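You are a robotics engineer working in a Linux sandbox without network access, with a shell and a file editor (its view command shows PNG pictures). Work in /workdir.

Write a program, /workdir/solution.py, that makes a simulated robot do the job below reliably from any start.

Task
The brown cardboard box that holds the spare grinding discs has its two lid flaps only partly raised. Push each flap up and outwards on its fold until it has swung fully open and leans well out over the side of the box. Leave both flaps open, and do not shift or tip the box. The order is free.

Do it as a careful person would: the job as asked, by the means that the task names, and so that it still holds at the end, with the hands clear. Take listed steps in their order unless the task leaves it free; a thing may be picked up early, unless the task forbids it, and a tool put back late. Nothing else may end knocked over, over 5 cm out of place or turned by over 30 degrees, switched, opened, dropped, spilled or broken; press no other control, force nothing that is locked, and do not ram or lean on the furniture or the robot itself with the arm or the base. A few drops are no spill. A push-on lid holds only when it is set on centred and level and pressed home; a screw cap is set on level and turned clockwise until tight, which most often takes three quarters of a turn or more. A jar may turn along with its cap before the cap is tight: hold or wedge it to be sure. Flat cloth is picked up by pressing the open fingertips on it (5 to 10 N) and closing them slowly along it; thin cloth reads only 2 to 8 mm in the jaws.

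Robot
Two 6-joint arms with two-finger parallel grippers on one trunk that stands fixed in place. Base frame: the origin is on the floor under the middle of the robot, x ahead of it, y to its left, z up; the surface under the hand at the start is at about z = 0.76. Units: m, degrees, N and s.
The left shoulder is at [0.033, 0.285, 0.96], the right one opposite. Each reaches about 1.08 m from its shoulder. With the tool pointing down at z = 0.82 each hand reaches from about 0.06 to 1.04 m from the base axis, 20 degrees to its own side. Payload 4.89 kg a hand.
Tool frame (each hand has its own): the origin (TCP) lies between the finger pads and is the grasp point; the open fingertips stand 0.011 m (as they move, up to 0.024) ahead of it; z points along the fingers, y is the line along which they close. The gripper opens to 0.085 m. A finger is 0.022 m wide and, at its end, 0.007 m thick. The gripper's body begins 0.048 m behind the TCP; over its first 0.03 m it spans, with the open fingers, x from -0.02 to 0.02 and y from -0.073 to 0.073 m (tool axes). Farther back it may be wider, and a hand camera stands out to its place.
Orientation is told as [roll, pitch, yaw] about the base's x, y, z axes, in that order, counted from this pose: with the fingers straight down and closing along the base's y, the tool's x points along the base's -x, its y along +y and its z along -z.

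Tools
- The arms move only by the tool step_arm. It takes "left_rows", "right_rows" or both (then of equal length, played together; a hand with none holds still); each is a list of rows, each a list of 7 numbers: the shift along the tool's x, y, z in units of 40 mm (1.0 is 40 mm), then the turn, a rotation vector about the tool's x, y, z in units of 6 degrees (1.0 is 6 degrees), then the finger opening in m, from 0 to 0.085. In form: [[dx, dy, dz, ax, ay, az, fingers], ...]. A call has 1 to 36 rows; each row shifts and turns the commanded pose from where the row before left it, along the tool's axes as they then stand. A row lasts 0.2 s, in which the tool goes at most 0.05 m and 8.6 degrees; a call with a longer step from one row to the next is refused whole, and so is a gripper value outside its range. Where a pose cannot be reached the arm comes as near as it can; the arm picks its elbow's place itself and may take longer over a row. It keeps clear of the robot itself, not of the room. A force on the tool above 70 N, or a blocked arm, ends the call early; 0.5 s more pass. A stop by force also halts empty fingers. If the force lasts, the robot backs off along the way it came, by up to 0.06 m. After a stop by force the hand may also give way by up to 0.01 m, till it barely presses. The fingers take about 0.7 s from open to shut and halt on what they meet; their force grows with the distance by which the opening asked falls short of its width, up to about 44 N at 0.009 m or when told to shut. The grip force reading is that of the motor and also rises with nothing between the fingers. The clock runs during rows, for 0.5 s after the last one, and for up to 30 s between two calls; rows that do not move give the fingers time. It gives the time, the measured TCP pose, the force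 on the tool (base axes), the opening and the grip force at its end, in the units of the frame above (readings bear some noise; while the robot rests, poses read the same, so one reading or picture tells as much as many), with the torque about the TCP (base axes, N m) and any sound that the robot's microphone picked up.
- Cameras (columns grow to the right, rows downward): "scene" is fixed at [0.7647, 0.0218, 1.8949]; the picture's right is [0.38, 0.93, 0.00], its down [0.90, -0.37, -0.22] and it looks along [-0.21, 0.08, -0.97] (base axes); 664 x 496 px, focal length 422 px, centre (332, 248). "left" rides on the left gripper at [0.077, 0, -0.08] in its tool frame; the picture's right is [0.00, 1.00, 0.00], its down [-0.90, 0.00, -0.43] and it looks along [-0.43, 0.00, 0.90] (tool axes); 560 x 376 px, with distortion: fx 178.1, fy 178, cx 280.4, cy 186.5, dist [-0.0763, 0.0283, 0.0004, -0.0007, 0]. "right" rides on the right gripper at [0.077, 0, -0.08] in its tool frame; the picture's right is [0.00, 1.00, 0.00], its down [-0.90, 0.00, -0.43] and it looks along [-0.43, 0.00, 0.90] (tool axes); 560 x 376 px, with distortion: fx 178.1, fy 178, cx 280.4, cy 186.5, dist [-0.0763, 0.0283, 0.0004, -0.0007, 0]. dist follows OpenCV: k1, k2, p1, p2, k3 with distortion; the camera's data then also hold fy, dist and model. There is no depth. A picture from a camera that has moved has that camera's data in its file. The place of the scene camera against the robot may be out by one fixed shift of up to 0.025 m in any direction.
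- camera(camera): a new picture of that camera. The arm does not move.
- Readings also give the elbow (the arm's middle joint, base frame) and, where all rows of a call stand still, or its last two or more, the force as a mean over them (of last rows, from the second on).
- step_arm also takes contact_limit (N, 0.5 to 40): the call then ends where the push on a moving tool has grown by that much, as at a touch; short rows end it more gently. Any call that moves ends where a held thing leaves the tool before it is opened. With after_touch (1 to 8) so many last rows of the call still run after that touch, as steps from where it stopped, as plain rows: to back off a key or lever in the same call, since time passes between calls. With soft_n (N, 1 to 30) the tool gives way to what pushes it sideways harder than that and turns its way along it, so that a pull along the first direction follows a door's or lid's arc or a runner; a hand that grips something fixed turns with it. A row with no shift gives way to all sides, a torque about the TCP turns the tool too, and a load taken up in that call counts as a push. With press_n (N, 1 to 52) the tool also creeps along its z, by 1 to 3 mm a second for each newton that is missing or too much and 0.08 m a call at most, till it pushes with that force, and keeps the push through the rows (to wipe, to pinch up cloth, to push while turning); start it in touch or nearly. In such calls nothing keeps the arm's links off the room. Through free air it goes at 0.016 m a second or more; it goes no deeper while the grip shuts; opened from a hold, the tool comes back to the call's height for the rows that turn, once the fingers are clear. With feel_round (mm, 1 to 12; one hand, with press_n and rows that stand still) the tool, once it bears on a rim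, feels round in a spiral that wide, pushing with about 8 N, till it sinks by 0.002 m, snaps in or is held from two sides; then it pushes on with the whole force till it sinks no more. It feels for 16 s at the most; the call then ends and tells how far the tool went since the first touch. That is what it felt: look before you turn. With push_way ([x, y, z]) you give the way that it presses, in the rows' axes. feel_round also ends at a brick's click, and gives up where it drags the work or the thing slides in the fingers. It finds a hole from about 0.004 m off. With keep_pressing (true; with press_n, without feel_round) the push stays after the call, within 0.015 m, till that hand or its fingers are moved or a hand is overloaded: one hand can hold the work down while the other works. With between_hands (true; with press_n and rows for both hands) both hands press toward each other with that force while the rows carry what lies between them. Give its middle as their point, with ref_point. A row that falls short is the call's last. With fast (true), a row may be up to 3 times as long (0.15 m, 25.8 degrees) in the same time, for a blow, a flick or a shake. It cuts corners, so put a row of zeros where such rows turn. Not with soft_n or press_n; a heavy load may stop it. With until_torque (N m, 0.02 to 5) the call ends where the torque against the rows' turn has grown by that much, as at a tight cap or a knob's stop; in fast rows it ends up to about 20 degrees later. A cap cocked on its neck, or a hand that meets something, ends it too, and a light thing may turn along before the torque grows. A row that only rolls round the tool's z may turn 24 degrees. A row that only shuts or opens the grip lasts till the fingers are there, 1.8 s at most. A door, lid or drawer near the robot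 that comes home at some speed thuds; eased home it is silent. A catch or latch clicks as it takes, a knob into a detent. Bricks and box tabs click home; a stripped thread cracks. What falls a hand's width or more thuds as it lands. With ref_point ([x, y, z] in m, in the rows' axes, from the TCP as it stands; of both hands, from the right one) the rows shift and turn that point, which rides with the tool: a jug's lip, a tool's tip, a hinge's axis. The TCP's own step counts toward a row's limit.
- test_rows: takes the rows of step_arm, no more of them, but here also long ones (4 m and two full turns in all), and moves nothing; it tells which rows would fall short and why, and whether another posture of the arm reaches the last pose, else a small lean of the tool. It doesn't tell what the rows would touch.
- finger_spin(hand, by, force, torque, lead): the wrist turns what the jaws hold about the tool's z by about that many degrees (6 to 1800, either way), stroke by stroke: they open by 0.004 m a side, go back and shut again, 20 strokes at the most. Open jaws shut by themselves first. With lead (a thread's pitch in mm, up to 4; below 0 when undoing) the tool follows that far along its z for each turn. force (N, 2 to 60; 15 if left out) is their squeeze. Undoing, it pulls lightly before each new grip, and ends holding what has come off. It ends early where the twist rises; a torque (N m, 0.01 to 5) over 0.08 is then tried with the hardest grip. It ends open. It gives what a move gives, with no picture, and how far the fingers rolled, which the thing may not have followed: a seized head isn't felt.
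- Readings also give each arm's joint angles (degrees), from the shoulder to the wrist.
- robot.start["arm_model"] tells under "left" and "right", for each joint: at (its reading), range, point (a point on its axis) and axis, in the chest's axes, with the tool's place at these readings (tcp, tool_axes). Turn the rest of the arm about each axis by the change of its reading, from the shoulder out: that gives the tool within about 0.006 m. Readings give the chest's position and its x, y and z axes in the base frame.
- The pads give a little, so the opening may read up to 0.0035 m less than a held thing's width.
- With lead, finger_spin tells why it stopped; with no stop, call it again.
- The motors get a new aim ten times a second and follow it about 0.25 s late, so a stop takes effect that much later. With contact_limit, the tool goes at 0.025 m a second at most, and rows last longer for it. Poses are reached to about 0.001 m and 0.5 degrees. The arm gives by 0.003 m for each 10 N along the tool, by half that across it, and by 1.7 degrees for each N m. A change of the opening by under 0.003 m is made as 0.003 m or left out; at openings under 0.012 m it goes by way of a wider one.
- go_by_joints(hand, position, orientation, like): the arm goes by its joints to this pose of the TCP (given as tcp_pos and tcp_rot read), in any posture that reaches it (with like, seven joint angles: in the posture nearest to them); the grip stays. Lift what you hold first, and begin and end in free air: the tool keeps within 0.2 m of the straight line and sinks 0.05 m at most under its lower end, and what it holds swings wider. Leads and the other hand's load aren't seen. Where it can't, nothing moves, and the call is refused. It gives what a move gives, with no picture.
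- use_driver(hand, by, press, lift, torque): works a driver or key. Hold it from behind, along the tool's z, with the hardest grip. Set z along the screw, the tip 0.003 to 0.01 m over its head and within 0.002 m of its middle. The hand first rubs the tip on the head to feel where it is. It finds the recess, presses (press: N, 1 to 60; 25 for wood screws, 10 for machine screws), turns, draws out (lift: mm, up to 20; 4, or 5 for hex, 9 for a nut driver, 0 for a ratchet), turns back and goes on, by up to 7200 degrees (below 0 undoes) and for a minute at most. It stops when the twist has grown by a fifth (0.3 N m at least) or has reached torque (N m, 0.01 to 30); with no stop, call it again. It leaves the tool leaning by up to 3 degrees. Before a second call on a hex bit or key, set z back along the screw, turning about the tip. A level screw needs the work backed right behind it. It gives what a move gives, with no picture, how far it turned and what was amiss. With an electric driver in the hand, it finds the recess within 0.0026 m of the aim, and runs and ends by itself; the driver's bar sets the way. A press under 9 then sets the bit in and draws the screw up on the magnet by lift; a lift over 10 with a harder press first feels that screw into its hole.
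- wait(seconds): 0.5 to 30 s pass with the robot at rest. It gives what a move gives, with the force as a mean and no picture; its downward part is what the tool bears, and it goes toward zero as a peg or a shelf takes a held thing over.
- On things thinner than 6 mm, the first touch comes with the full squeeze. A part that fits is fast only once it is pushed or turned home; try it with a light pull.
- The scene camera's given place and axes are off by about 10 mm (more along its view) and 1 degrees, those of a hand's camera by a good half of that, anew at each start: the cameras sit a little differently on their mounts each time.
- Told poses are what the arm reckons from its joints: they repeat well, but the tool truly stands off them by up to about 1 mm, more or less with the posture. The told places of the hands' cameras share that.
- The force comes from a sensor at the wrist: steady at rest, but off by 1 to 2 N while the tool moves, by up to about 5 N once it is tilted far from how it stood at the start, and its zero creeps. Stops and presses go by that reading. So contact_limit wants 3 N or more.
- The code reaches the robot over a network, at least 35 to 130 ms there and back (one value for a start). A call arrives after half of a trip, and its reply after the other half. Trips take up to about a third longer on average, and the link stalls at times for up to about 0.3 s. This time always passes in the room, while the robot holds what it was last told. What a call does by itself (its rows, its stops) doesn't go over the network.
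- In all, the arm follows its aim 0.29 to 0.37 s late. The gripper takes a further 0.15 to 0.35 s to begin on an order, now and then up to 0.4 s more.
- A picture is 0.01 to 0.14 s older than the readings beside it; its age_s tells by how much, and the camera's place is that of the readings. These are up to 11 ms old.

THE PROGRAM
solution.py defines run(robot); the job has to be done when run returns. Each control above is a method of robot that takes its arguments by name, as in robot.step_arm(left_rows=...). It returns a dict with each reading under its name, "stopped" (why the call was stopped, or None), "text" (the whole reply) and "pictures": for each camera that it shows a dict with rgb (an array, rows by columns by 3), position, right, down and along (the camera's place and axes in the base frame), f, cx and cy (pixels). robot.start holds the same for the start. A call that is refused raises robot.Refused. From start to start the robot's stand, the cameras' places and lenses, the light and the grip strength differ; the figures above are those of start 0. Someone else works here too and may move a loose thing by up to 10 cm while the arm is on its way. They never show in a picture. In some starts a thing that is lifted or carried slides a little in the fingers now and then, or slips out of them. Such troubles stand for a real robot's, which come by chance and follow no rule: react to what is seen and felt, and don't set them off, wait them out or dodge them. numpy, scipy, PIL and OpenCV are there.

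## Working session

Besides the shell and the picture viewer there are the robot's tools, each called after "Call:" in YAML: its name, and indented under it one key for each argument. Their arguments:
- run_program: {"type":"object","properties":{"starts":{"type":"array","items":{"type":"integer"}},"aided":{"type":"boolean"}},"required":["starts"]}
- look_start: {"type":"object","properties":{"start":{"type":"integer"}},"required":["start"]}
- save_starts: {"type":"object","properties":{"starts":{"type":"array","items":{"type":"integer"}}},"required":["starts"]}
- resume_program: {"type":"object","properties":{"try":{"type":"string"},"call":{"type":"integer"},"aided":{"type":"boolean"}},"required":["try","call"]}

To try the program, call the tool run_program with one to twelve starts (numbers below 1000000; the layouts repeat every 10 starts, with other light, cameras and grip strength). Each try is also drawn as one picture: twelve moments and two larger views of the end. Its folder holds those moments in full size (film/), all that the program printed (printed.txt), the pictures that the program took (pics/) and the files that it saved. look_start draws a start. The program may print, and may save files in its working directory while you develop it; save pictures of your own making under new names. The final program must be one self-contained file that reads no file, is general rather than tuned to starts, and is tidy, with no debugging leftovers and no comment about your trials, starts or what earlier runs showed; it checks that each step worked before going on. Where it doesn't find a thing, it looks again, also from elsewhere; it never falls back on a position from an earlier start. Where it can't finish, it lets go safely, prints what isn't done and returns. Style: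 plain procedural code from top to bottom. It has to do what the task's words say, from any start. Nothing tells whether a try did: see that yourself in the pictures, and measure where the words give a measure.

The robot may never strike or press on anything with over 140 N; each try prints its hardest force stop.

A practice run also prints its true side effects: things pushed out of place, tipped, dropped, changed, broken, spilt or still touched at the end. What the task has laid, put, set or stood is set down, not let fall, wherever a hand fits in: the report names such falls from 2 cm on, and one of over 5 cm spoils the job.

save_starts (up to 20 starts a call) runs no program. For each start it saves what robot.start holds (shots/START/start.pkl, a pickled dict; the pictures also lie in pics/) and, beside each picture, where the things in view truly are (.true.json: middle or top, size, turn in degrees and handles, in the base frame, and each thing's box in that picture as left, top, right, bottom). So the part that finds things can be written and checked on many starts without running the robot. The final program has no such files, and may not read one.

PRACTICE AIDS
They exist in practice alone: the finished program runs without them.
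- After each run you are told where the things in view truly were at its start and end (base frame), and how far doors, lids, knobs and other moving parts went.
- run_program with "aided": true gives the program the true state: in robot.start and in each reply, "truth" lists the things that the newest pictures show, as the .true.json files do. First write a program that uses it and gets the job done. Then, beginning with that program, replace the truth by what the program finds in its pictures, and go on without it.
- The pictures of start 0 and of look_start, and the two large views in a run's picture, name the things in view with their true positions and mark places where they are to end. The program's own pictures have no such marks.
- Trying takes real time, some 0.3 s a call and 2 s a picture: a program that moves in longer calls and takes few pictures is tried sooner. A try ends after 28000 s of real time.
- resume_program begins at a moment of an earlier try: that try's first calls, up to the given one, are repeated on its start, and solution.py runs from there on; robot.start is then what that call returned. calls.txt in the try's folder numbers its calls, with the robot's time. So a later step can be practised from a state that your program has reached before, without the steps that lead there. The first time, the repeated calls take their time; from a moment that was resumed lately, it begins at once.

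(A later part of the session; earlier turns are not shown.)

View /workdir/pics/z.png

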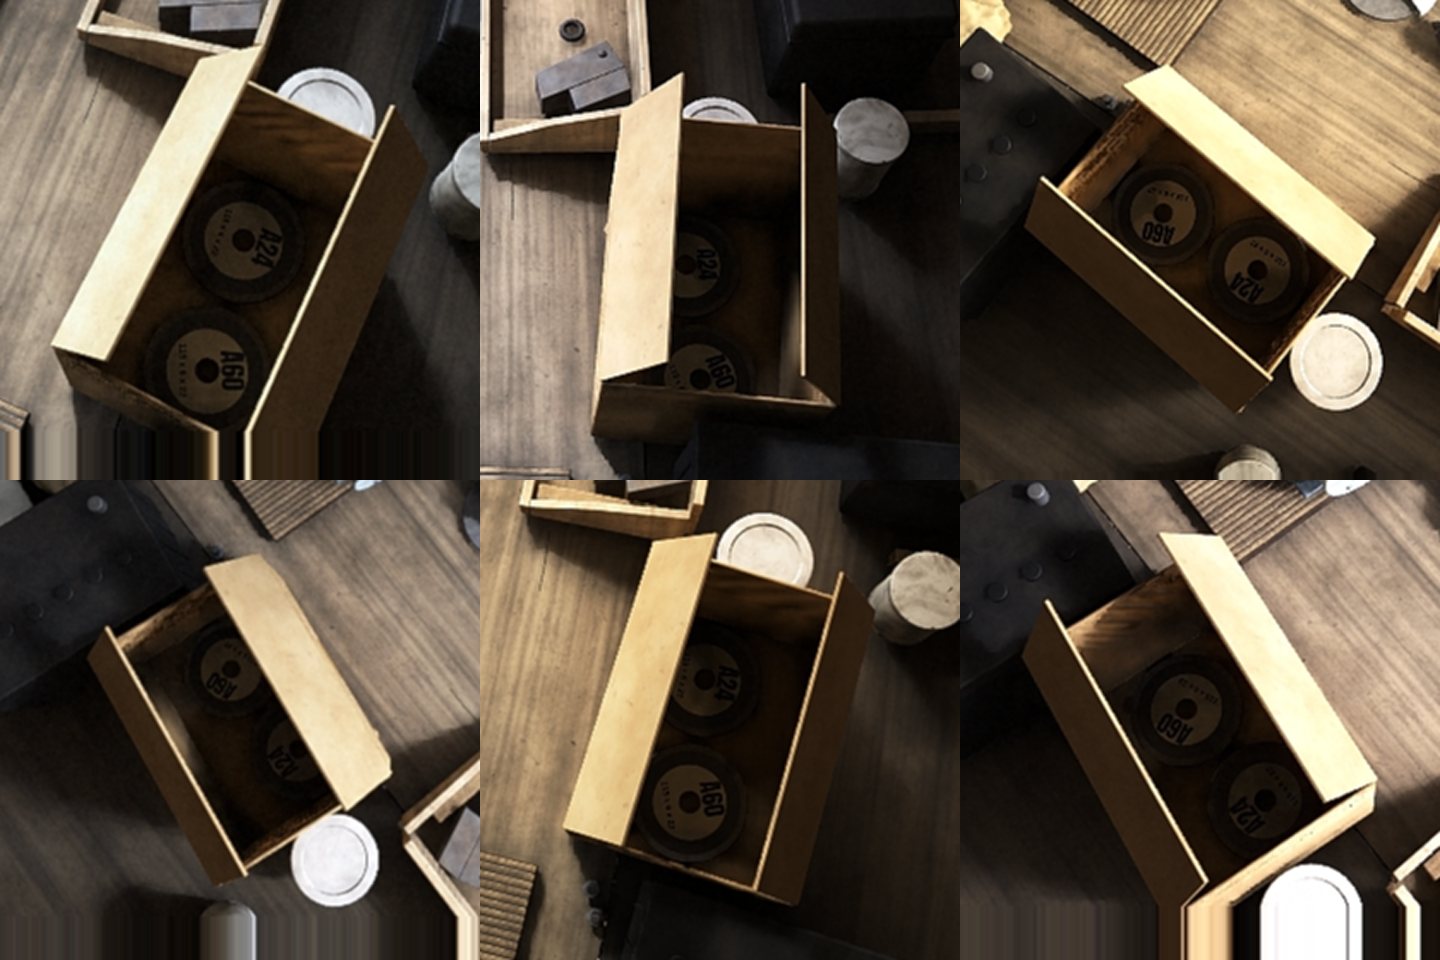

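View /workdir/pics/h.png

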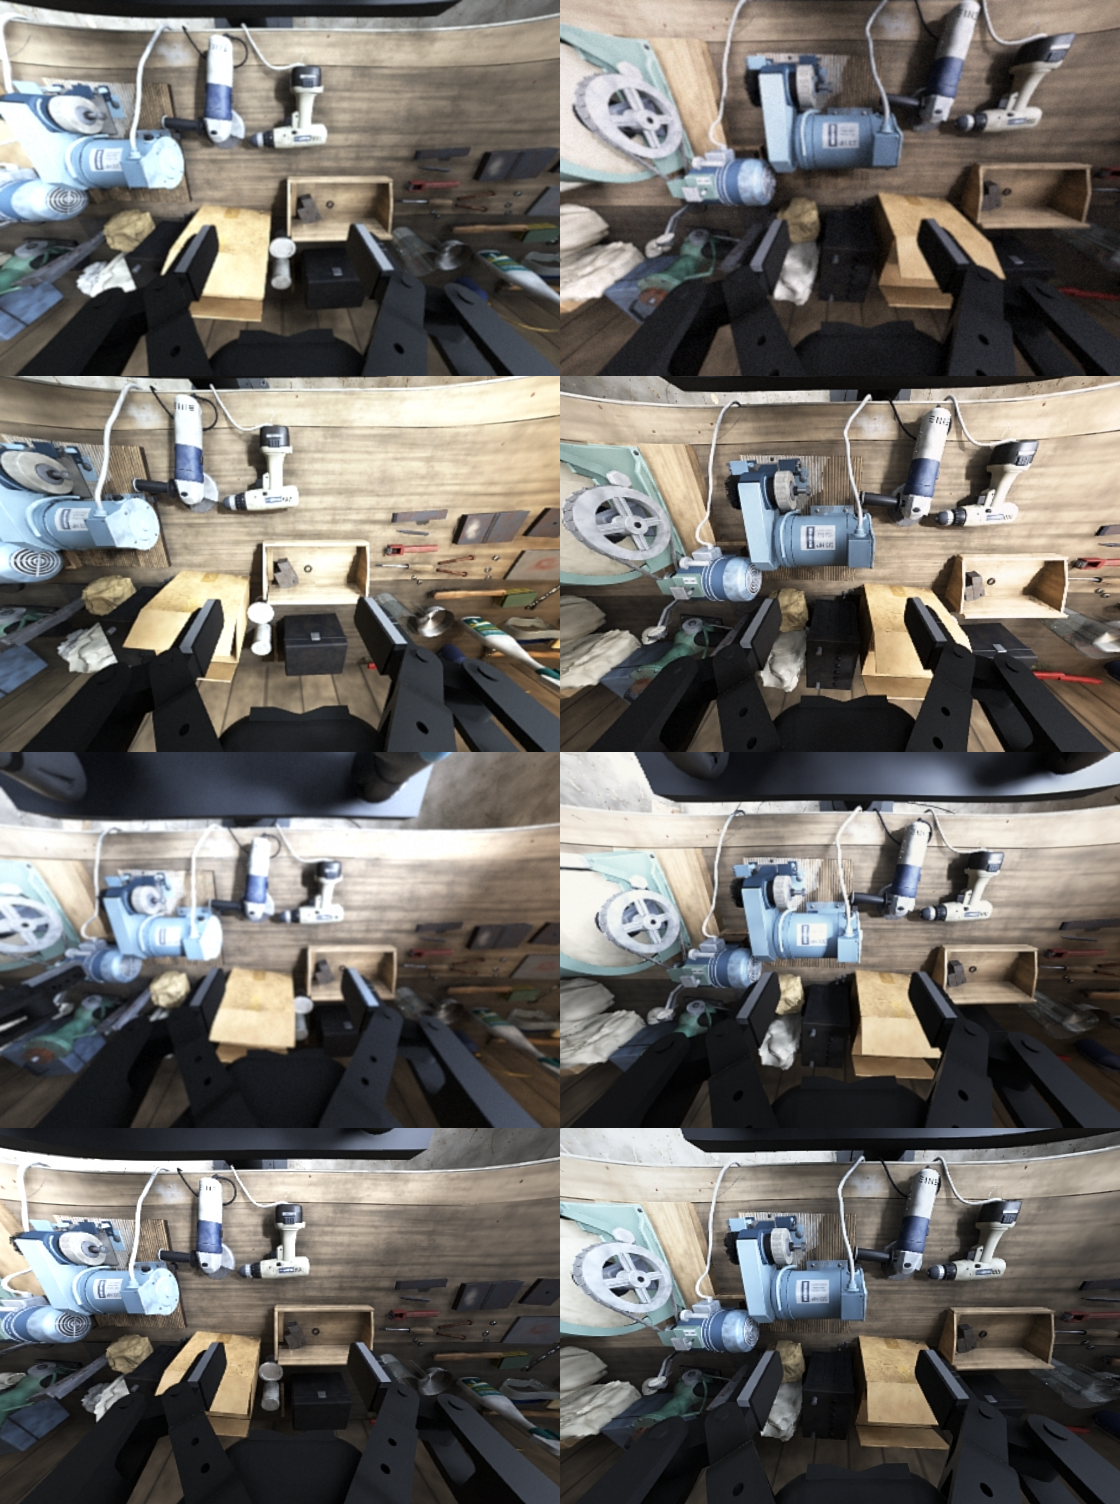

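```bash
mkdir -p /workdir/dev; cd /workdir/dev; cat > kin.py <<'EOF'
import pickle, numpy as np
from scipy.spatial.transform import Rotation as Rot
from scipy.optimize import least_squares
d=pickle.load(open('/workdir/shots/0/start.pkl','rb'))
AM=d['arm_model']; CH=np.array([0,0,0.96])
R0=np.diag([-1.,1,-1])
def rpy(r,p,y): return Rot.from_euler('xyz',[r,p,y],degrees=True).as_matrix()@R0
def fk(h,q):
    m=AM[h]; R=np.eye(3); t=np.zeros(3); pts=[]
    for i in range(7):
        a=np.array(m['axis'][i]); p=np.array(m['point'][i])
        pts.append(R@p+t+CH)
        if not a.any(): continue
        Ri=Rot.from_rotvec(a/np.linalg.norm(a)*np.radians(q[i]-m['at'][i])).as_matrix()
        t=t+R@(p-Ri@p); R=R@Ri
    return R@np.array(m['tcp'])+t+CH, R@np.array(m['tool_axes']).T, pts
def ik(h,p,R,q0=None):
    m=AM[h]; q0=np.array(m['at'] if q0 is None else q0,float)
    idx=[0,1,3,4,5,6]; rg=np.array(m['range'])[idx]
    def f(x):
        q=q0.copy(); q[idx]=x; a,b,_=fk(h,q)
        return np.r_[(a-p)*5,Rot.from_matrix(b@R.T).as_rotvec()]
    s=least_squares(f,np.clip(q0[idx],rg[:,0]+1e-3,rg[:,1]-1e-3),bounds=(rg[:,0],rg[:,1]))
    q=q0.copy(); q[idx]=s.x
    return q,np.linalg.norm(s.fun)
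if __name__=='__main__':
    for h in ('left','right'):
      for y in ([-0.04,0.02,0.06,0.12] if h=='left' else [0.06,0.0,-0.04,-0.1]):
        for pitch in (0,-15,-25,-35,-45,-60):
            out=[]
            for x in (0.65,0.82,0.92,0.98,1.0):
                q,e=ik(h,np.array([x,y,1.02]),rpy(0,pitch,-6.5))
                out.append('%5.0f'%q[3] if e<1e-3 else '  ---')
            print(h,y,pitch,out,np.round(q))
EOF
python3 kin.py
```

```text
left -0.04 0 ['   61', '  ---', '  ---', '  ---', '  ---'] [17. 73.  0.  2. 97. 87. 12.]
left -0.04 -15 ['   76', '   38', '  ---', '  ---', '  ---'] [ 19.  74.   0.   2. 105.  91.  11.]
left -0.04 -25 ['   84', '   52', '    8', '  ---', '  ---'] [ 19.  75.   0.   2. 110.  94.  11.]
left -0.04 -35 ['   91', '   62', '   34', '  ---', '  ---'] [ 20.  76.   0.   2. 117.  97.  11.]
left -0.04 -45 ['   96', '   70', '   46', '   21', '  ---'] [ 21.  78.   0.   2. 124. 100.  10.]
left -0.04 -60 ['  101', '   76', '   54', '   35', '   26'] [ 22.  71.   0.  26. 156. 103.   8.]
left 0.02 0 ['   69', '   18', '  ---', '  ---', '  ---'] [14. 72.  0.  2. 93. 87.  8.]
left 0.02 -15 ['   84', '   49', '  ---', '  ---', '  ---'] [ 15.  73.   0.   2. 101.  91.   8.]
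left 0.02 -25 ['   92', '   61', '   31', '  ---', '  ---'] [ 16.  74.   0.   2. 106.  93.   8.]
left 0.02 -35 ['   98', '   71', '   46', '   20', '  ---'] [ 17.  75.   0.   2. 112.  96.   8.]
left 0.02 -45 ['  104', '   77', '   56', '   37', '   28'] [ 17.  65.   0.  28. 137.  98.   8.]
left 0.02 -60 ['  109', '   83', '   63', '   47', '   40'] [ 18.  64.   0.  40. 163. 100.   6.]
left 0.06 0 ['   74', '   29', '  ---', '  ---', '  ---'] [12. 72.  0.  2. 91. 87.  6.]
left 0.06 -15 ['   88', '   55', '   14', '  ---', '  ---'] [13. 72.  0.  2. 98. 90.  6.]
left 0.06 -25 ['   96', '   66', '   39', '  ---', '  ---'] [ 14.  73.   0.   2. 103.  92.   6.]
left 0.06 -35 ['  103', '   75', '   52', '   31', '   19'] [ 14.  66.   0.  19. 120.  95.   6.]
left 0.06 -45 ['  108', '   82', '   61', '   44', '   36'] [ 15.  61.   0.  36. 142.  96.   6.]
left 0.06 -60 ['  113', '   88', '   68', '   53', '   47'] [ 15.  60.   0.  47. 167.  97.   4.]
left 0.12 0 ['   80', '   40', '  ---', '  ---', '  ---'] [ 9. 71.  0.  2. 88. 88.  3.]
left 0.12 -15 ['   94', '   62', '   30', '  ---', '  ---'] [10. 72.  0.  2. 95. 90.  3.]
left 0.12 -25 ['  101', '   72', '   47', '   22', '  ---'] [ 10.  72.   0.   2. 100.  91.   3.]
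left 0.12 -35 ['  108', '   81', '   59', '   41', '   32'] [ 10.  60.   0.  32. 127.  92.   3.]
left 0.12 -45 ['  114', '   87', '   67', '   51', '   45'] [ 11.  56.   0.  45. 146.  93.   3.]
left 0.12 -60 ['  120', '   94', '   74', '   60', '   54'] [ 11.  56.   0.  54. 171.  94.   2.]
right 0.06 0 ['   58', '  ---', '  ---', '  ---', '  ---'] [18. 73.  0.  2. 99. 86. 26.]
right 0.06 -15 ['   71', '   29', '  ---', '  ---', '  ---'] [ 20.  74.   0.   2. 106.  94.  24.]
right 0.06 -25 ['   78', '   44', '  ---', '  ---', '  ---'] [ 21.  75.   0.   2. 111.  99.  24.]
right 0.06 -35 ['   84', '   54', '   18', '  ---', '  ---'] [ 23.  77.   0.   2. 118. 104.  23.]
right 0.06 -45 ['   89', '   61', '   33', '  ---', '  ---'] [ 24.  79.   0.   2. 125. 109.  21.]
right 0.06 -60 ['   93', '   67', '   42', '   14', '  ---'] [ 26.  82.   0.   2. 141. 116.  17.]
right 0.0 0 ['   67', '    6', '  ---', '  ---', '  ---'] [15. 72.  0.  2. 95. 87. 22.]
right 0.0 -15 ['   79', '   43', '  ---', '  ---', '  ---'] [ 17.  73.   0.   2. 102.  94.  22.]
right 0.0 -25 ['   86', '   55', '   18', '  ---', '  ---'] [ 18.  74.   0.   2. 107.  99.  22.]
right 0.0 -35 ['   92', '   64', '   37', '  ---', '  ---'] [ 20.  76.   0.   2. 113. 104.  21.]
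right 0.0 -45 ['   97', '   70', '   47', '   23', '  ---'] [ 21.  77.   0.   2. 121. 109.  20.]
right 0.0 -60 ['  101', '   76', '   54', '   35', '   26'] [ 22.  71.   0.  26. 153. 115.  15.]
right -0.04 0 ['   72', '   25', '  ---', '  ---', '  ---'] [13. 72.  0.  2. 92. 87. 20.]
right -0.04 -15 ['   84', '   50', '  ---', '  ---', '  ---'] [15. 73.  0.  2. 99. 94. 20.]
right -0.04 -25 ['   91', '   61', '   30', '  ---', '  ---'] [ 16.  74.   0.   2. 105.  98.  20.]
right -0.04 -35 ['   97', '   69', '   45', '   17', '  ---'] [ 18.  75.   0.   2. 111. 103.  20.]
right -0.04 -45 ['  102', '   76', '   53', '   34', '   24'] [ 19.  67.   0.  24. 133. 107.  18.]
right -0.04 -60 ['  106', '   81', '   60', '   43', '   36'] [ 20.  66.   0.  36. 159. 112.  14.]
right -0.1 0 ['   78', '   37', '  ---', '  ---', '  ---'] [10. 71.  0.  2. 89. 88. 17.]
right -0.1 -15 ['   90', '   58', '   22', '  ---', '  ---'] [12. 72.  0.  2. 96. 93. 17.]
right -0.1 -25 ['   97', '   68', '   42', '    2', '  ---'] [ 13.  73.   0.   2. 101.  98.  17.]
right -0.1 -35 ['  104', '   76', '   53', '   33', '   22'] [ 14.  65.   0.  22. 120. 102.  17.]
right -0.1 -45 ['  109', '   82', '   61', '   44', '   37'] [ 15.  60.   0.  37. 140. 105.  15.]
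right -0.1 -60 ['  113', '   88', '   68', '   53', '   47'] [ 16.  60.   0.  47. 165. 109.  11.]
```

```bash
cd /workdir; cat > dev/lib0.py <<'EOF'
import pickle
import numpy as np
from scipy.spatial.transform import Rotation as Rot
R0=np.diag([-1.,1,-1])
def rpy(r,p,y): return Rot.from_euler('xyz',[r,p,y],degrees=True).as_matrix()@R0
def pose(s,h): return np.array(s[h+'_tcp_pos']), rpy(*s[h+'_tcp_rot'])
def rows_to(p,R,targets,grip,step=0.04,turn=7.5):
    rows=[]
    for p1,R1 in targets:
        rv=Rot.from_matrix(R.T@R1).as_rotvec()
        n=max(1,int(np.ceil(max(np.linalg.norm(p1-p)/step,np.degrees(np.linalg.norm(rv))/turn))))
        d=(p1-p)/n; dR=Rot.from_rotvec(rv/n).as_matrix()
        for i in range(n):
            rows.append([*map(float,R.T@d/0.04),*map(float,np.degrees(rv/n)/6),grip]); R=R@dR
        p,R=p1,R1
    return rows
def move(robot,s,h,targets,grip,step=0.04,**kw):
    rows=rows_to(*pose(s,h),targets,grip,step)
    for i in range(0,len(rows),36):
        s=robot.step_arm(**{h+'_rows':rows[i:i+36]},**kw)
        if s['stopped']: print('STOPPED',s['stopped']); break
    return s
def flaps(s):
    t=s.get('truth')
    if isinstance(t,dict): t=t.get('things',t)
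    return {x['name'].split()[0]:x for x in t or [] if 'flap' in x['name']}
EOF
cat dev/lib0.py > solution.py; cat >> solution.py <<'EOF'
def run(robot):
    s=robot.start
    print(s['truth'])
    F=flaps(s); h='left'
    pf=np.array(F['front']['pivot']); pb=np.array(F['back']['pivot'])
    u=(pb-pf); u/=np.linalg.norm(u); yaw=np.degrees(np.arctan2(u[1],u[0])); Z=np.array([0,0,1.]); c=(pf+pb)/2
    v=np.cross(Z,u)
    t=robot.test_rows(left_rows=rows_to(*pose(s,h),[(pb+u*0.1,rpy(0,0,0))],0.0)); print(t)
    for p,R in [(c-u*0.15+Z*0.3,rpy(0,-25,yaw)),(c-u*0.1+v*0.2+Z*0.2,rpy(0,-20,yaw-50)),(c-u*0.02+Z*0.2,rpy(0,-20,yaw))]:
        s=move(robot,s,h,[(p,R)],0.085)
        print(s['text'],list(s['pictures']))
        robot.camera(camera='left')
    R=rpy(0,0,yaw); z=R[:,2]
    def tip(p): return (p-z*0.024,R)
    s=move(robot,s,h,[tip(pf+u*0.075+Z*0.13)],0.0)
    s=move(robot,s,h,[tip(pf+u*0.075+Z*0.06)],0.0,contact_limit=4)
    def log(tag):
        print(tag,s['t'],s[h+'_tcp_pos'],s[h+'_wrist_force'],s['stopped'],{k:x['now'] for k,x in flaps(s).items()},list(s['pictures']))
    log('in')
    for x in (0.04,0.011):
        s=move(robot,s,h,[tip(pf+u*x+Z*0.062)],0.0,contact_limit=4); log(x)
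    for a in (105,120,130,138,142,146,149,152):
        ar=np.radians(a)
        s=move(robot,s,h,[tip(pf+u*(0.011+0.065*np.cos(ar))+Z*0.065*np.sin(ar))],0.0,step=0.003,contact_limit=4); log(a)
        s=robot.wait(seconds=0.5); log('wait')
        if s['stopped']: break
    p,_=pose(s,h)
    s=move(robot,s,h,[(p+Z*0.01+u*0.005,R)],0.0); log('up')
    s=move(robot,s,h,[(p+Z*0.1+u*0.03,R)],0.0); log('up')
    s=robot.wait(seconds=5)
    s2=robot.camera(camera='scene'); print(flaps(s2), s2.keys())
EOF
```

```text
(no output)
```

Call:
run_program:
  starts: [0]
  aided: true

```text
start 0: the program ran to its end; ended at 45 s after 31 calls; force stops 0; side effects: none; picture: runs/002_start0/film.png
truly, at the start (base frame, m): front box flap middle [0.744, 0.081, 1.02], turned to 60.0 degrees (shut 0.0, open 150.0); back box flap middle [0.888, 0.064, 1.02], turned to 60.0 degrees (shut 0.0, open 150.0); bench grinder switch middle [0.441, -0.076, 0.888], turned to 0.0 degrees (shut 0.0, open 60.0); grinding wheel middle [0.39, -0.24, 0.868], turned to 0.0 degrees (shut 0.0, open 360.0); bench grinder middle [0.494, -0.217, 0.862], turned -90.0 degrees; left tool rest middle [0.337, -0.243, 0.834], turned to 0.0 degrees (shut 0.0, open 20.0); spindle lock button middle [0.439, 0.071, 0.844], slid to -0.0 (shut 0.0, open 0.003); left tool rest wing nut middle [0.337, -0.219, 0.826], turned to 0.0 degrees (shut 0.0, open 180.0); wire wheel middle [0.39, -0.353, 0.868], turned to 0.0 degrees (shut 0.0, open 360.0)
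truly, at the end (base frame, m): front box flap middle [0.681, 0.088, 1.002], turned to 150.0 degrees (shut 0.0, open 150.0); back box flap middle [0.888, 0.064, 1.02], turned to 59.7 degrees (shut 0.0, open 150.0); cardboard box middle [0.816, 0.072, 0.869], turned -97.0 degrees; bench grinder switch middle [0.441, -0.076, 0.888], turned to 0.0 degrees (shut 0.0, open 60.0); grinding wheel middle [0.39, -0.24, 0.868], turned to 0.0 degrees (shut 0.0, open 360.0); spare grinding disc middle [0.813, 0.133, 0.767], turned -90.0 degrees; flanged hub middle [0.845, 0.249, 0.8], turned -90.0 degrees; bench grinder middle [0.494, -0.217, 0.862], turned -90.0 degrees; spare grinding disc middle [0.819, 0.012, 0.767], turned -70.0 degrees; spindle lock button middle [0.439, 0.071, 0.844], slid to -0.0 (shut 0.0, open 0.003); short bolt middle [0.741, -0.088, 0.775], turned -90.0 degrees; wooden batten middle [0.673, 0.286, 0.781], turned -90.0 degrees; old car battery middle [0.9, -0.155, 0.865], turned -96.0 degrees; left tool rest middle [0.337, -0.243, 0.834], turned to 0.0 degrees (shut 0.0, open 20.0); left tool rest wing nut middle [0.337, -0.219, 0.826], turned to 0.0 degrees (shut 0.0, open 180.0); short bolt middle [0.749, -0.112, 0.775], turned -90.0 degrees
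truly, parts that move: front box flap turns from 0 (shut) to 150 (open) degrees: 60 at the start, 60 to 150 on the way, 150 at the end; back box flap turns from 0 (shut) to 150 (open) degrees: 60 at the start, 59.7 to 60 on the way, 59.7 at the end; bench grinder switch turns from 0 (shut) to 60 (open) degrees: 0 at the start, 0 to 0 on the way, 0 at the end; grinding wheel turns from 0 (shut) to 360 (open) degrees: 0 at the start, 0 to 0 on the way, 0 at the end; left tool rest turns from 0 (shut) to 20 (open) degrees: 0 at the start, 0 to 0 on the way, 0 at the end; spindle lock button slides from 0 (shut) to 3 (open) mm: -0 at the start, -0 to -0 on the way, -0 at the end; left tool rest wing nut turns from 0 (shut) to 180 (open) degrees: 0 at the start, 0 to 0 on the way, 0 at the end; wire wheel turns from 0 (shut) to 360 (open) degrees: 0 at the start, 0 to 0 on the way, 0 at the end
655] [0.6, 0.6, 0.2] None {'front': 90.1, 'back': 60.0} []
105 17.9 [0.7167, 0.0832, 1.0678] [0.4, 0.1, -0.5] None {'front': 104.5, 'back': 59.9} []
wait 19.1 [0.7167, 0.0832, 1.0677] [0.3, 0.1, -0.5] None {'front': 104.6, 'back': 59.9} []
120 21.0 [0.7005, 0.0859, 1.06] [0.0, 0.0, 0.9] None {'front': 120.6, 'back': 59.9} []
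wait 22.1 [0.7005, 0.0859, 1.0599] [0.1, 0.1, 0.8] None {'front': 120.6, 'back': 59.9} []
130 23.6 [0.6911, 0.0865, 1.0545] [0.3, 0.2, 0.2] None {'front': 130.1, 'back': 59.9} []
wait 24.8 [0.691, 0.0865, 1.0544] [0.0, 0.1, 0.2] None {'front': 130.1, 'back': 59.9} []
138 26.3 [0.6853, 0.0876, 1.0474] [-0.1, 0.3, -0.1] None {'front': 137.9, 'back': 59.9} []
wait 27.5 [0.6852, 0.0876, 1.0475] [0.1, 0.3, 0.0] None {'front': 138.0, 'back': 59.9} []
142 28.6 [0.6819, 0.0872, 1.0443] [0.0, 0.5, 0.0] None {'front': 142.2, 'back': 59.8} []
wait 29.7 [0.6819, 0.0872, 1.0442] [-0.1, 0.5, 0.4] None {'front': 142.3, 'back': 59.8} []
146 30.9 [0.68, 0.0876, 1.0405] [0.6, -0.1, 0.4] None {'front': 146.0, 'back': 59.8} []
wait 32.0 [0.68, 0.0876, 1.0404] [0.4, 0.0, 0.4] None {'front': 146.0, 'back': 59.8} []
149 33.1 [0.6773, 0.0879, 1.0374] [0.0, 0.6, 0.2] None {'front': 149.5, 'back': 59.8} []
wait 34.2 [0.6773, 0.0878, 1.0373] [-0.1, 0.0, 0.1] None {'front': 149.6, 'back': 59.8} []
STOPPED stopped in row 2 (left hand): the force on the tool changed by as much as was asked; the commanded pose now lies on the row's line, as far along as the tool got
152 35.6 [0.6765, 0.0881, 1.037] [1.2, 0.5, 1.1] stopped in row 2 (left hand): the force on the tool changed by as much as was asked; the commanded pose now lies on the row's line, as far along as the tool got {'front': 150.0, 'back': 59.7} []
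wait 36.8 [0.6764, 0.0881, 1.037] [0.9, 0.4, 0.6] None {'front': 150.0, 'back': 59.7} []
up 37.7 [0.6818, 0.0876, 1.0464] [-0.2, -0.1, -0.3] None {'front': 150.0, 'back': 59.7} []
up 39.0 [0.7065, 0.0853, 1.1368] [-0.3, 0.2, -0.1] None {'front': 150.0, 'back': 59.7} []
{'front': {'name': 'front box flap', 'centre': [0.681, 0.088, 1.002], 'handles': [[0.644, 0.092, 1.022]], 'moves': 'turns', 'axis': [-0.11, -0.99, 0.0], 'pivot': [0.722, 0.083, 0.98], 'now': 150.0, 'shut_open': [0.0, 150.0]}, 'back': {'name': 'back box flap', 'centre': [0.888, 0.064, 1.02], 'handles': [[0.867, 0.066, 1.058]], 'moves': 'turns', 'axis': [0.11, 0.99, 0.0], 'pivot': [0.91, 0.062, 0.98], 'now': 59.7, 'shut_open': [0.0, 150.0]}} dict_keys(['stopped', 'text', 'taken', 'truth', 'pictures'])
```

```bash
cd /workdir; ls -R runs/002_start0 | head -60; head -c 6000 runs/002_start0/printed.txt | cut -c1-700; cat runs/002_start0/calls.txt | cut -c1-200 | head -20
```

```text
runs/002_start0:
calls.txt
film
film.png
pics
printed.txt
solution.py

runs/002_start0/film:
00_0s.png
01_7s.png
02_12s.png
03_12s.png
04_18s.png
05_24s.png
06_30s.png
07_36s.png
08_45s.png
09_45s.png
10_45s.png
11_45s.png

runs/002_start0/pics:
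000_left.json
000_left.png
000_right.json
000_right.png
000_scene.json
000_scene.png
003_left.json
003_left.png
005_left.json
005_left.png
008_left.json
008_left.png
038_scene.json
038_scene.png
[{'name': 'front box flap', 'centre': [0.744, 0.081, 1.02], 'handles': [[0.764, 0.078, 1.058]], 'moves': 'turns', 'axis': [-0.11, -0.99, 0.0], 'pivot': [0.722, 0.083, 0.98], 'now': 60.0, 'shut_open': [0.0, 150.0]}, {'name': 'back box flap', 'centre': [0.888, 0.064, 1.02], 'handles': [[0.868, 0.066, 1.058]], 'moves': 'turns', 'axis': [0.11, 0.99, 0.0], 'pivot': [0.91, 0.062, 0.98], 'now': 60.0, 'shut_open': [0.0, 150.0]}, {'name': 'bench grinder switch', 'centre': [0.441, -0.076, 0.888], 'handles': [[0.438, -0.076, 0.888]], 'moves': 'turns', 'axis': [0.96, 0.0, -0.28], 'pivot': [0.449, -0.076, 0.885], 'now': 0.0, 'shut_open': [0.0, 60.0]}, {'name': 'grinding wheel', 'centre': [0.39, -0.24, 0.
{'stopped': None, 'text': 'left hand would fall short: row 13, 14, 15, 16, 17 (row 13: joint 3 at its end (1 is at the shoulder); short by 0.024 m and 0.0 degrees; no clear posture reaches the last pose from here)', 'left hand would fall short': 'row 13, 14, 15, 16, 17 (row 13: joint 3 at its end (1 is at the shoulder); short by 0.024 m and 0.0 degrees; no clear posture reaches the last pose from here)', 'truth': [{'name': 'front box flap', 'centre': [0.744, 0.081, 1.02], 'handles': [[0.764, 0.078, 1.058]], 'moves': 'turns', 'axis': [-0.11, -0.99, 0.0], 'pivot': [0.722, 0.083, 0.98], 'now': 60.0, 'shut_open': [0.0, 150.0]}, {'name': 'back box flap', 'centre': [0.888, 0.064, 1.02], 'handles':
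t: 2.2
left_tcp_pos: [0.6668, 0.0891, 1.28]
left_tcp_rot: [0.0, -24.9, -6.2]
left_wrist_force: [-0.7, 0.3, -1.5]
left_wrist_torque: [-0.04, -0.18, 0.05]
left_opening: 0.0853
left_finger_force: 0.0
left_joint angles: [19.4, 15.0, 0.0, 62.0, 101.4, 95.5, 12.0]
left_elbow: [0.1619, 0.377, 1.3701]
right_tcp_pos: [0.4583, -0.1208, 1.2107]
right_tcp_rot: [0.0, -0.1, 0.0]
right_wrist_force: [0.3, 0.6, 0.0]
right_wrist_torque: [-0.09, 0.04, 0.02]
right_opening: 0.0853
right_finger_force: 0.1
right_joint angles: [21.3, -0.9, 0.0, 81.0, 80.2, 90.0, 21.3]
right_elbow: [0.051, -0.416, 1.385]
left joints allow a turn about the tool's z of: [180.0, -160.0]
chest position: [-0.0001, 0.0002, 0.96]
chest axes: [[1.0, -0.0001, 0.0001], [0.0001, 1.0, -0.0001], [-0.0001, 0.0001, 1.0]] []
t: 4.5
left_tcp_pos: [0.7392, 0.2823, 1.1807]
left_tcp_rot: [0.1, -20.3, -57.0]
left_wrist_force: [-1.2, -0.3, -2.2]
left_wrist_torque: [-0.03, -0.23, 0.11]
left_opening: 0.0853
left_finger_force: 0.0
left_joint angles: [-6.1, 18.2, 0.0, 67.8, 95.7, 72.0, -61.5]
left_elbow: [0.193, 0.427, 1.3639]
right_tcp_pos: [0.4583, -0.1209, 1.2106]
right_tcp_rot: [0.1, -0.1, 0.0]
right_wrist_force: [-0.3, -0.1, -0.5]
right_wrist_torque: [0.01, -0.05, 0.01]
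right_opening: 0.0853
right_finger_force: 0.0
right_joint angles: [21.3, -0.9, 0.0, 81.0, 80.2, 90.0, 21.3]
right_elbow: [0.051, -0.416, 1.385]
left joints allow a turn about the tool's z of: [110.0, -230.0]
chest position: [-0.0002, -0.0, 0.96]
chest axes: [[1.0, 0.0, 0.0002], [0.0, 1.0, 0.0001], [-0.0002, -0.0001, 1.0]] []
t: 6.9
left_tcp_pos: [0.7975, 0.0746, 1.1786]
left_tcp_rot: [0.1, -19.9, -6.0]
left_wrist_force: [-0.4, 0.4, -0.8]
left_wrist_torque: [-0.05, -0.1, 0.03]
left_opening: 0.0853
left_finger_force: 0.0
left_joint angles: [16.7, 35.0, 0.0, 45.5, 100.1, 93.8, 10.1]
left_elbow: [0.291, 0.343, 1.3081]
right_tcp_pos: [0.4585, -0.1215, 1.2106]
right_tcp_rot: [0.0, -0.1, 0.0]
right_wrist_force: [0.3, -0.6, -1.5]
right_wrist_torque: [0.09, 0.03, 0.01]
right_opening: 0.0853
right_finger_force: 0.0
right_joint angles: [21.3, -0.9, 0.0, 81.0, 80.2, 90.0, 21.3]
right_elb
1 0.1 s test_rows
2 2.2 s step_arm
3 2.4 s camera
4 4.5 s step_arm
5 4.6 s camera
6 6.9 s step_arm
7 7.0 s camera
8 8.5 s step_arm
9 12.0 s step_arm
10 14.1 s step_arm
11 16.0 s step_arm
12 17.9 s step_arm
13 19.1 s wait
14 21.0 s step_arm
15 22.1 s wait
16 23.6 s step_arm
17 24.8 s wait
18 26.3 s step_arm
19 27.5 s wait
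20 28.6 s step_arm
```

View /workdir/runs/002_start0/film.png

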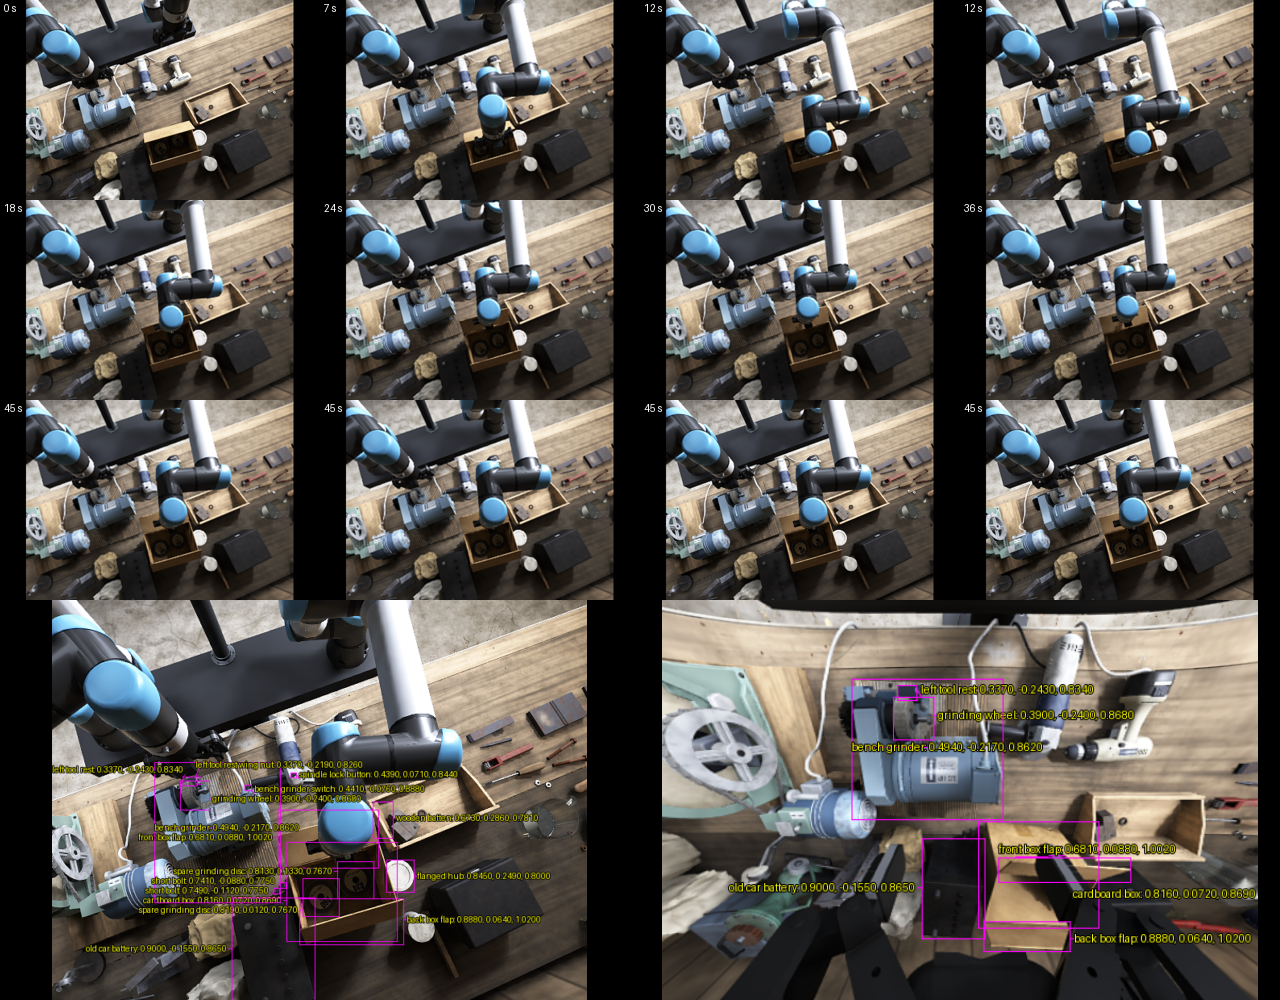

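```bash
cd /workdir; python3 -c "
import cv2, numpy as np
ims=[cv2.resize(cv2.imread(f'runs/002_start0/pics/{n}.png'),(700,470)) for n in ('003_left','005_left','008_left','038_scene')]
cv2.imwrite('pics/h.png',np.vstack([np.hstack(ims[k:k+2]) for k in (0,2)]))
"; cat runs/002_start0/pics/003_left.json; grep -a -A8 "^in " runs/002_start0/printed.txt | cut -c1-200
```

```text
{"position": [0.5639, 0.1004, 1.3191], "right": [0.1088, 0.9941, 0.0007], "down": [0.6333, -0.0698, 0.7707], "along": [0.7662, -0.0834, -0.6372], "f": 178.1, "cx": 280.4, "cy": 186.5, "fy": 178.0, "dist": [-0.0763, 0.0283, 0.0004, -0.0007, 0], "model": "radial", "age_s": 0.037}in 12.0 [0.7951, 0.0743, 1.0642] [0.2, 0.2, -0.1] None {'front': 60.0, 'back': 60.0} []
0.04 14.1 [0.7619, 0.0786, 1.066] [0.6, 0.0, -0.3] None {'front': 71.6, 'back': 60.0} []
0.011 16.0 [0.7331, 0.0816, 1.0655] [0.6, 0.6, 0.2] None {'front': 90.1, 'back': 60.0} []
105 17.9 [0.7167, 0.0832, 1.0678] [0.4, 0.1, -0.5] None {'front': 104.5, 'back': 59.9} []
wait 19.1 [0.7167, 0.0832, 1.0677] [0.3, 0.1, -0.5] None {'front': 104.6, 'back': 59.9} []
120 21.0 [0.7005, 0.0859, 1.06] [0.0, 0.0, 0.9] None {'front': 120.6, 'back': 59.9} []
wait 22.1 [0.7005, 0.0859, 1.0599] [0.1, 0.1, 0.8] None {'front': 120.6, 'back': 59.9} []
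130 23.6 [0.6911, 0.0865, 1.0545] [0.3, 0.2, 0.2] None {'front': 130.1, 'back': 59.9} []
wait 24.8 [0.691, 0.0865, 1.0544] [0.0, 0.1, 0.2] None {'front': 130.1, 'back': 59.9} []
```

View /workdir/pics/h.png

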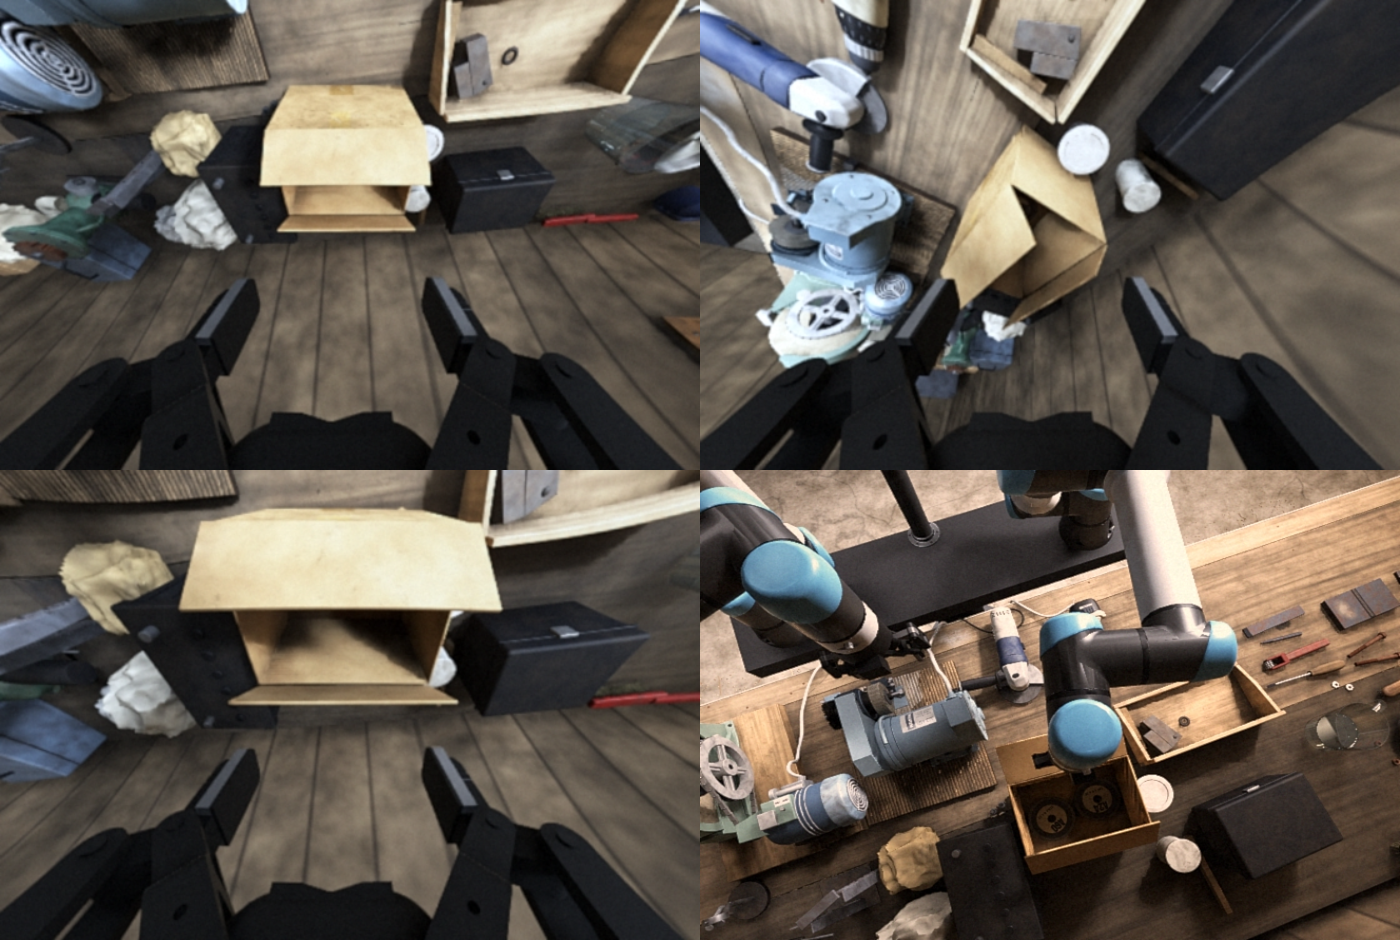

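```bash
cd /workdir; cat dev/lib0.py > solution.py; cat >> solution.py <<'EOF'
def run(robot):
    s=robot.start
    F=flaps(s); h='left'
    pf=np.array(F['front']['pivot']); pb=np.array(F['back']['pivot'])
    u=(pb-pf); u/=np.linalg.norm(u); yaw=np.degrees(np.arctan2(u[1],u[0])); Z=np.array([0,0,1.]); c=(pf+pb)/2
    v=np.cross(Z,u)
    R=rpy(0,0,yaw); z=R[:,2]
    def tip(p): return (p-R[:,2]*0.024,R)
    def log(tag):
        b=[x for x in s['truth'] if x['name']=='cardboard box']
        print(tag,s['t'],s[h+'_tcp_pos'],s[h+'_wrist_force'],s[h+'_wrist_torque'],bool(s['stopped']),{k:(x['now'],x['pivot']) for k,x in flaps(s).items()},[(x['centre'],x['tilt'],x['size']) for x in b],s[h+'_joint angles'][3])
    s=move(robot,s,h,[tip(pf+u*0.075+Z*0.2)],0.0)
    s=move(robot,s,h,[tip(pf+u*0.075+Z*0.06)],0.0,step=0.02)
    log('in')
    def at(a):
        ar=np.radians(a); return tip(pf+u*(0.011+0.065*np.cos(ar))+Z*0.065*np.sin(ar))
    s=move(robot,s,h,[tip(pf+u*0.011+Z*0.062)]+[at(a) for a in (100,110,120,130,140,147)],0.0,step=0.008); log('arc')
    for a in (149,150,151,152,153,154,156,158):
        s=move(robot,s,h,[at(a)],0.0,step=0.002)
        s=robot.wait(seconds=0.5); log(a)
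        if np.linalg.norm(s[h+'_wrist_force'])>15: break
    s=move(robot,s,h,[at(145)],0.0,step=0.002); log('back')
    p,_=pose(s,h)
    s=move(robot,s,h,[(p+Z*0.15+u*0.03,R)],0.0); log('up')
    R=rpy(0,-40,yaw-10)
    pb=pb+v*0.03
    s=move(robot,s,h,[tip(pb-u*0.09+Z*0.15)],0.0); log('over')
    s=move(robot,s,h,[tip(pb-u*0.07+Z*0.055)],0.0,step=0.01); log('in')
    robot.camera(camera='left'); robot.camera(camera='right');robot.camera(camera='scene')
    def at(a):
        ar=np.radians(a); return tip(pb-u*(0.065*np.cos(ar))+Z*0.065*np.sin(ar)+R[:,0]*0.011)
    for a in (60,70,80,90,100,110,120,130,140,144,147,149,151,153,155):
        s=move(robot,s,h,[at(a)],0.0,step=0.004)
        s=robot.wait(seconds=0.5); log(a)
        if np.linalg.norm(s[h+'_wrist_force'])>15: break
    robot.camera(camera='left'); robot.camera(camera='right');robot.camera(camera='scene')
    s=move(robot,s,h,[at(140)],0.0,step=0.002); log('back')
    p,_=pose(s,h)
    s=move(robot,s,h,[(p+Z*0.15-u*0.15,R)],0.0); log('up')
    s=robot.wait(seconds=20); log('end')
EOF
```

```text
(no output)
```

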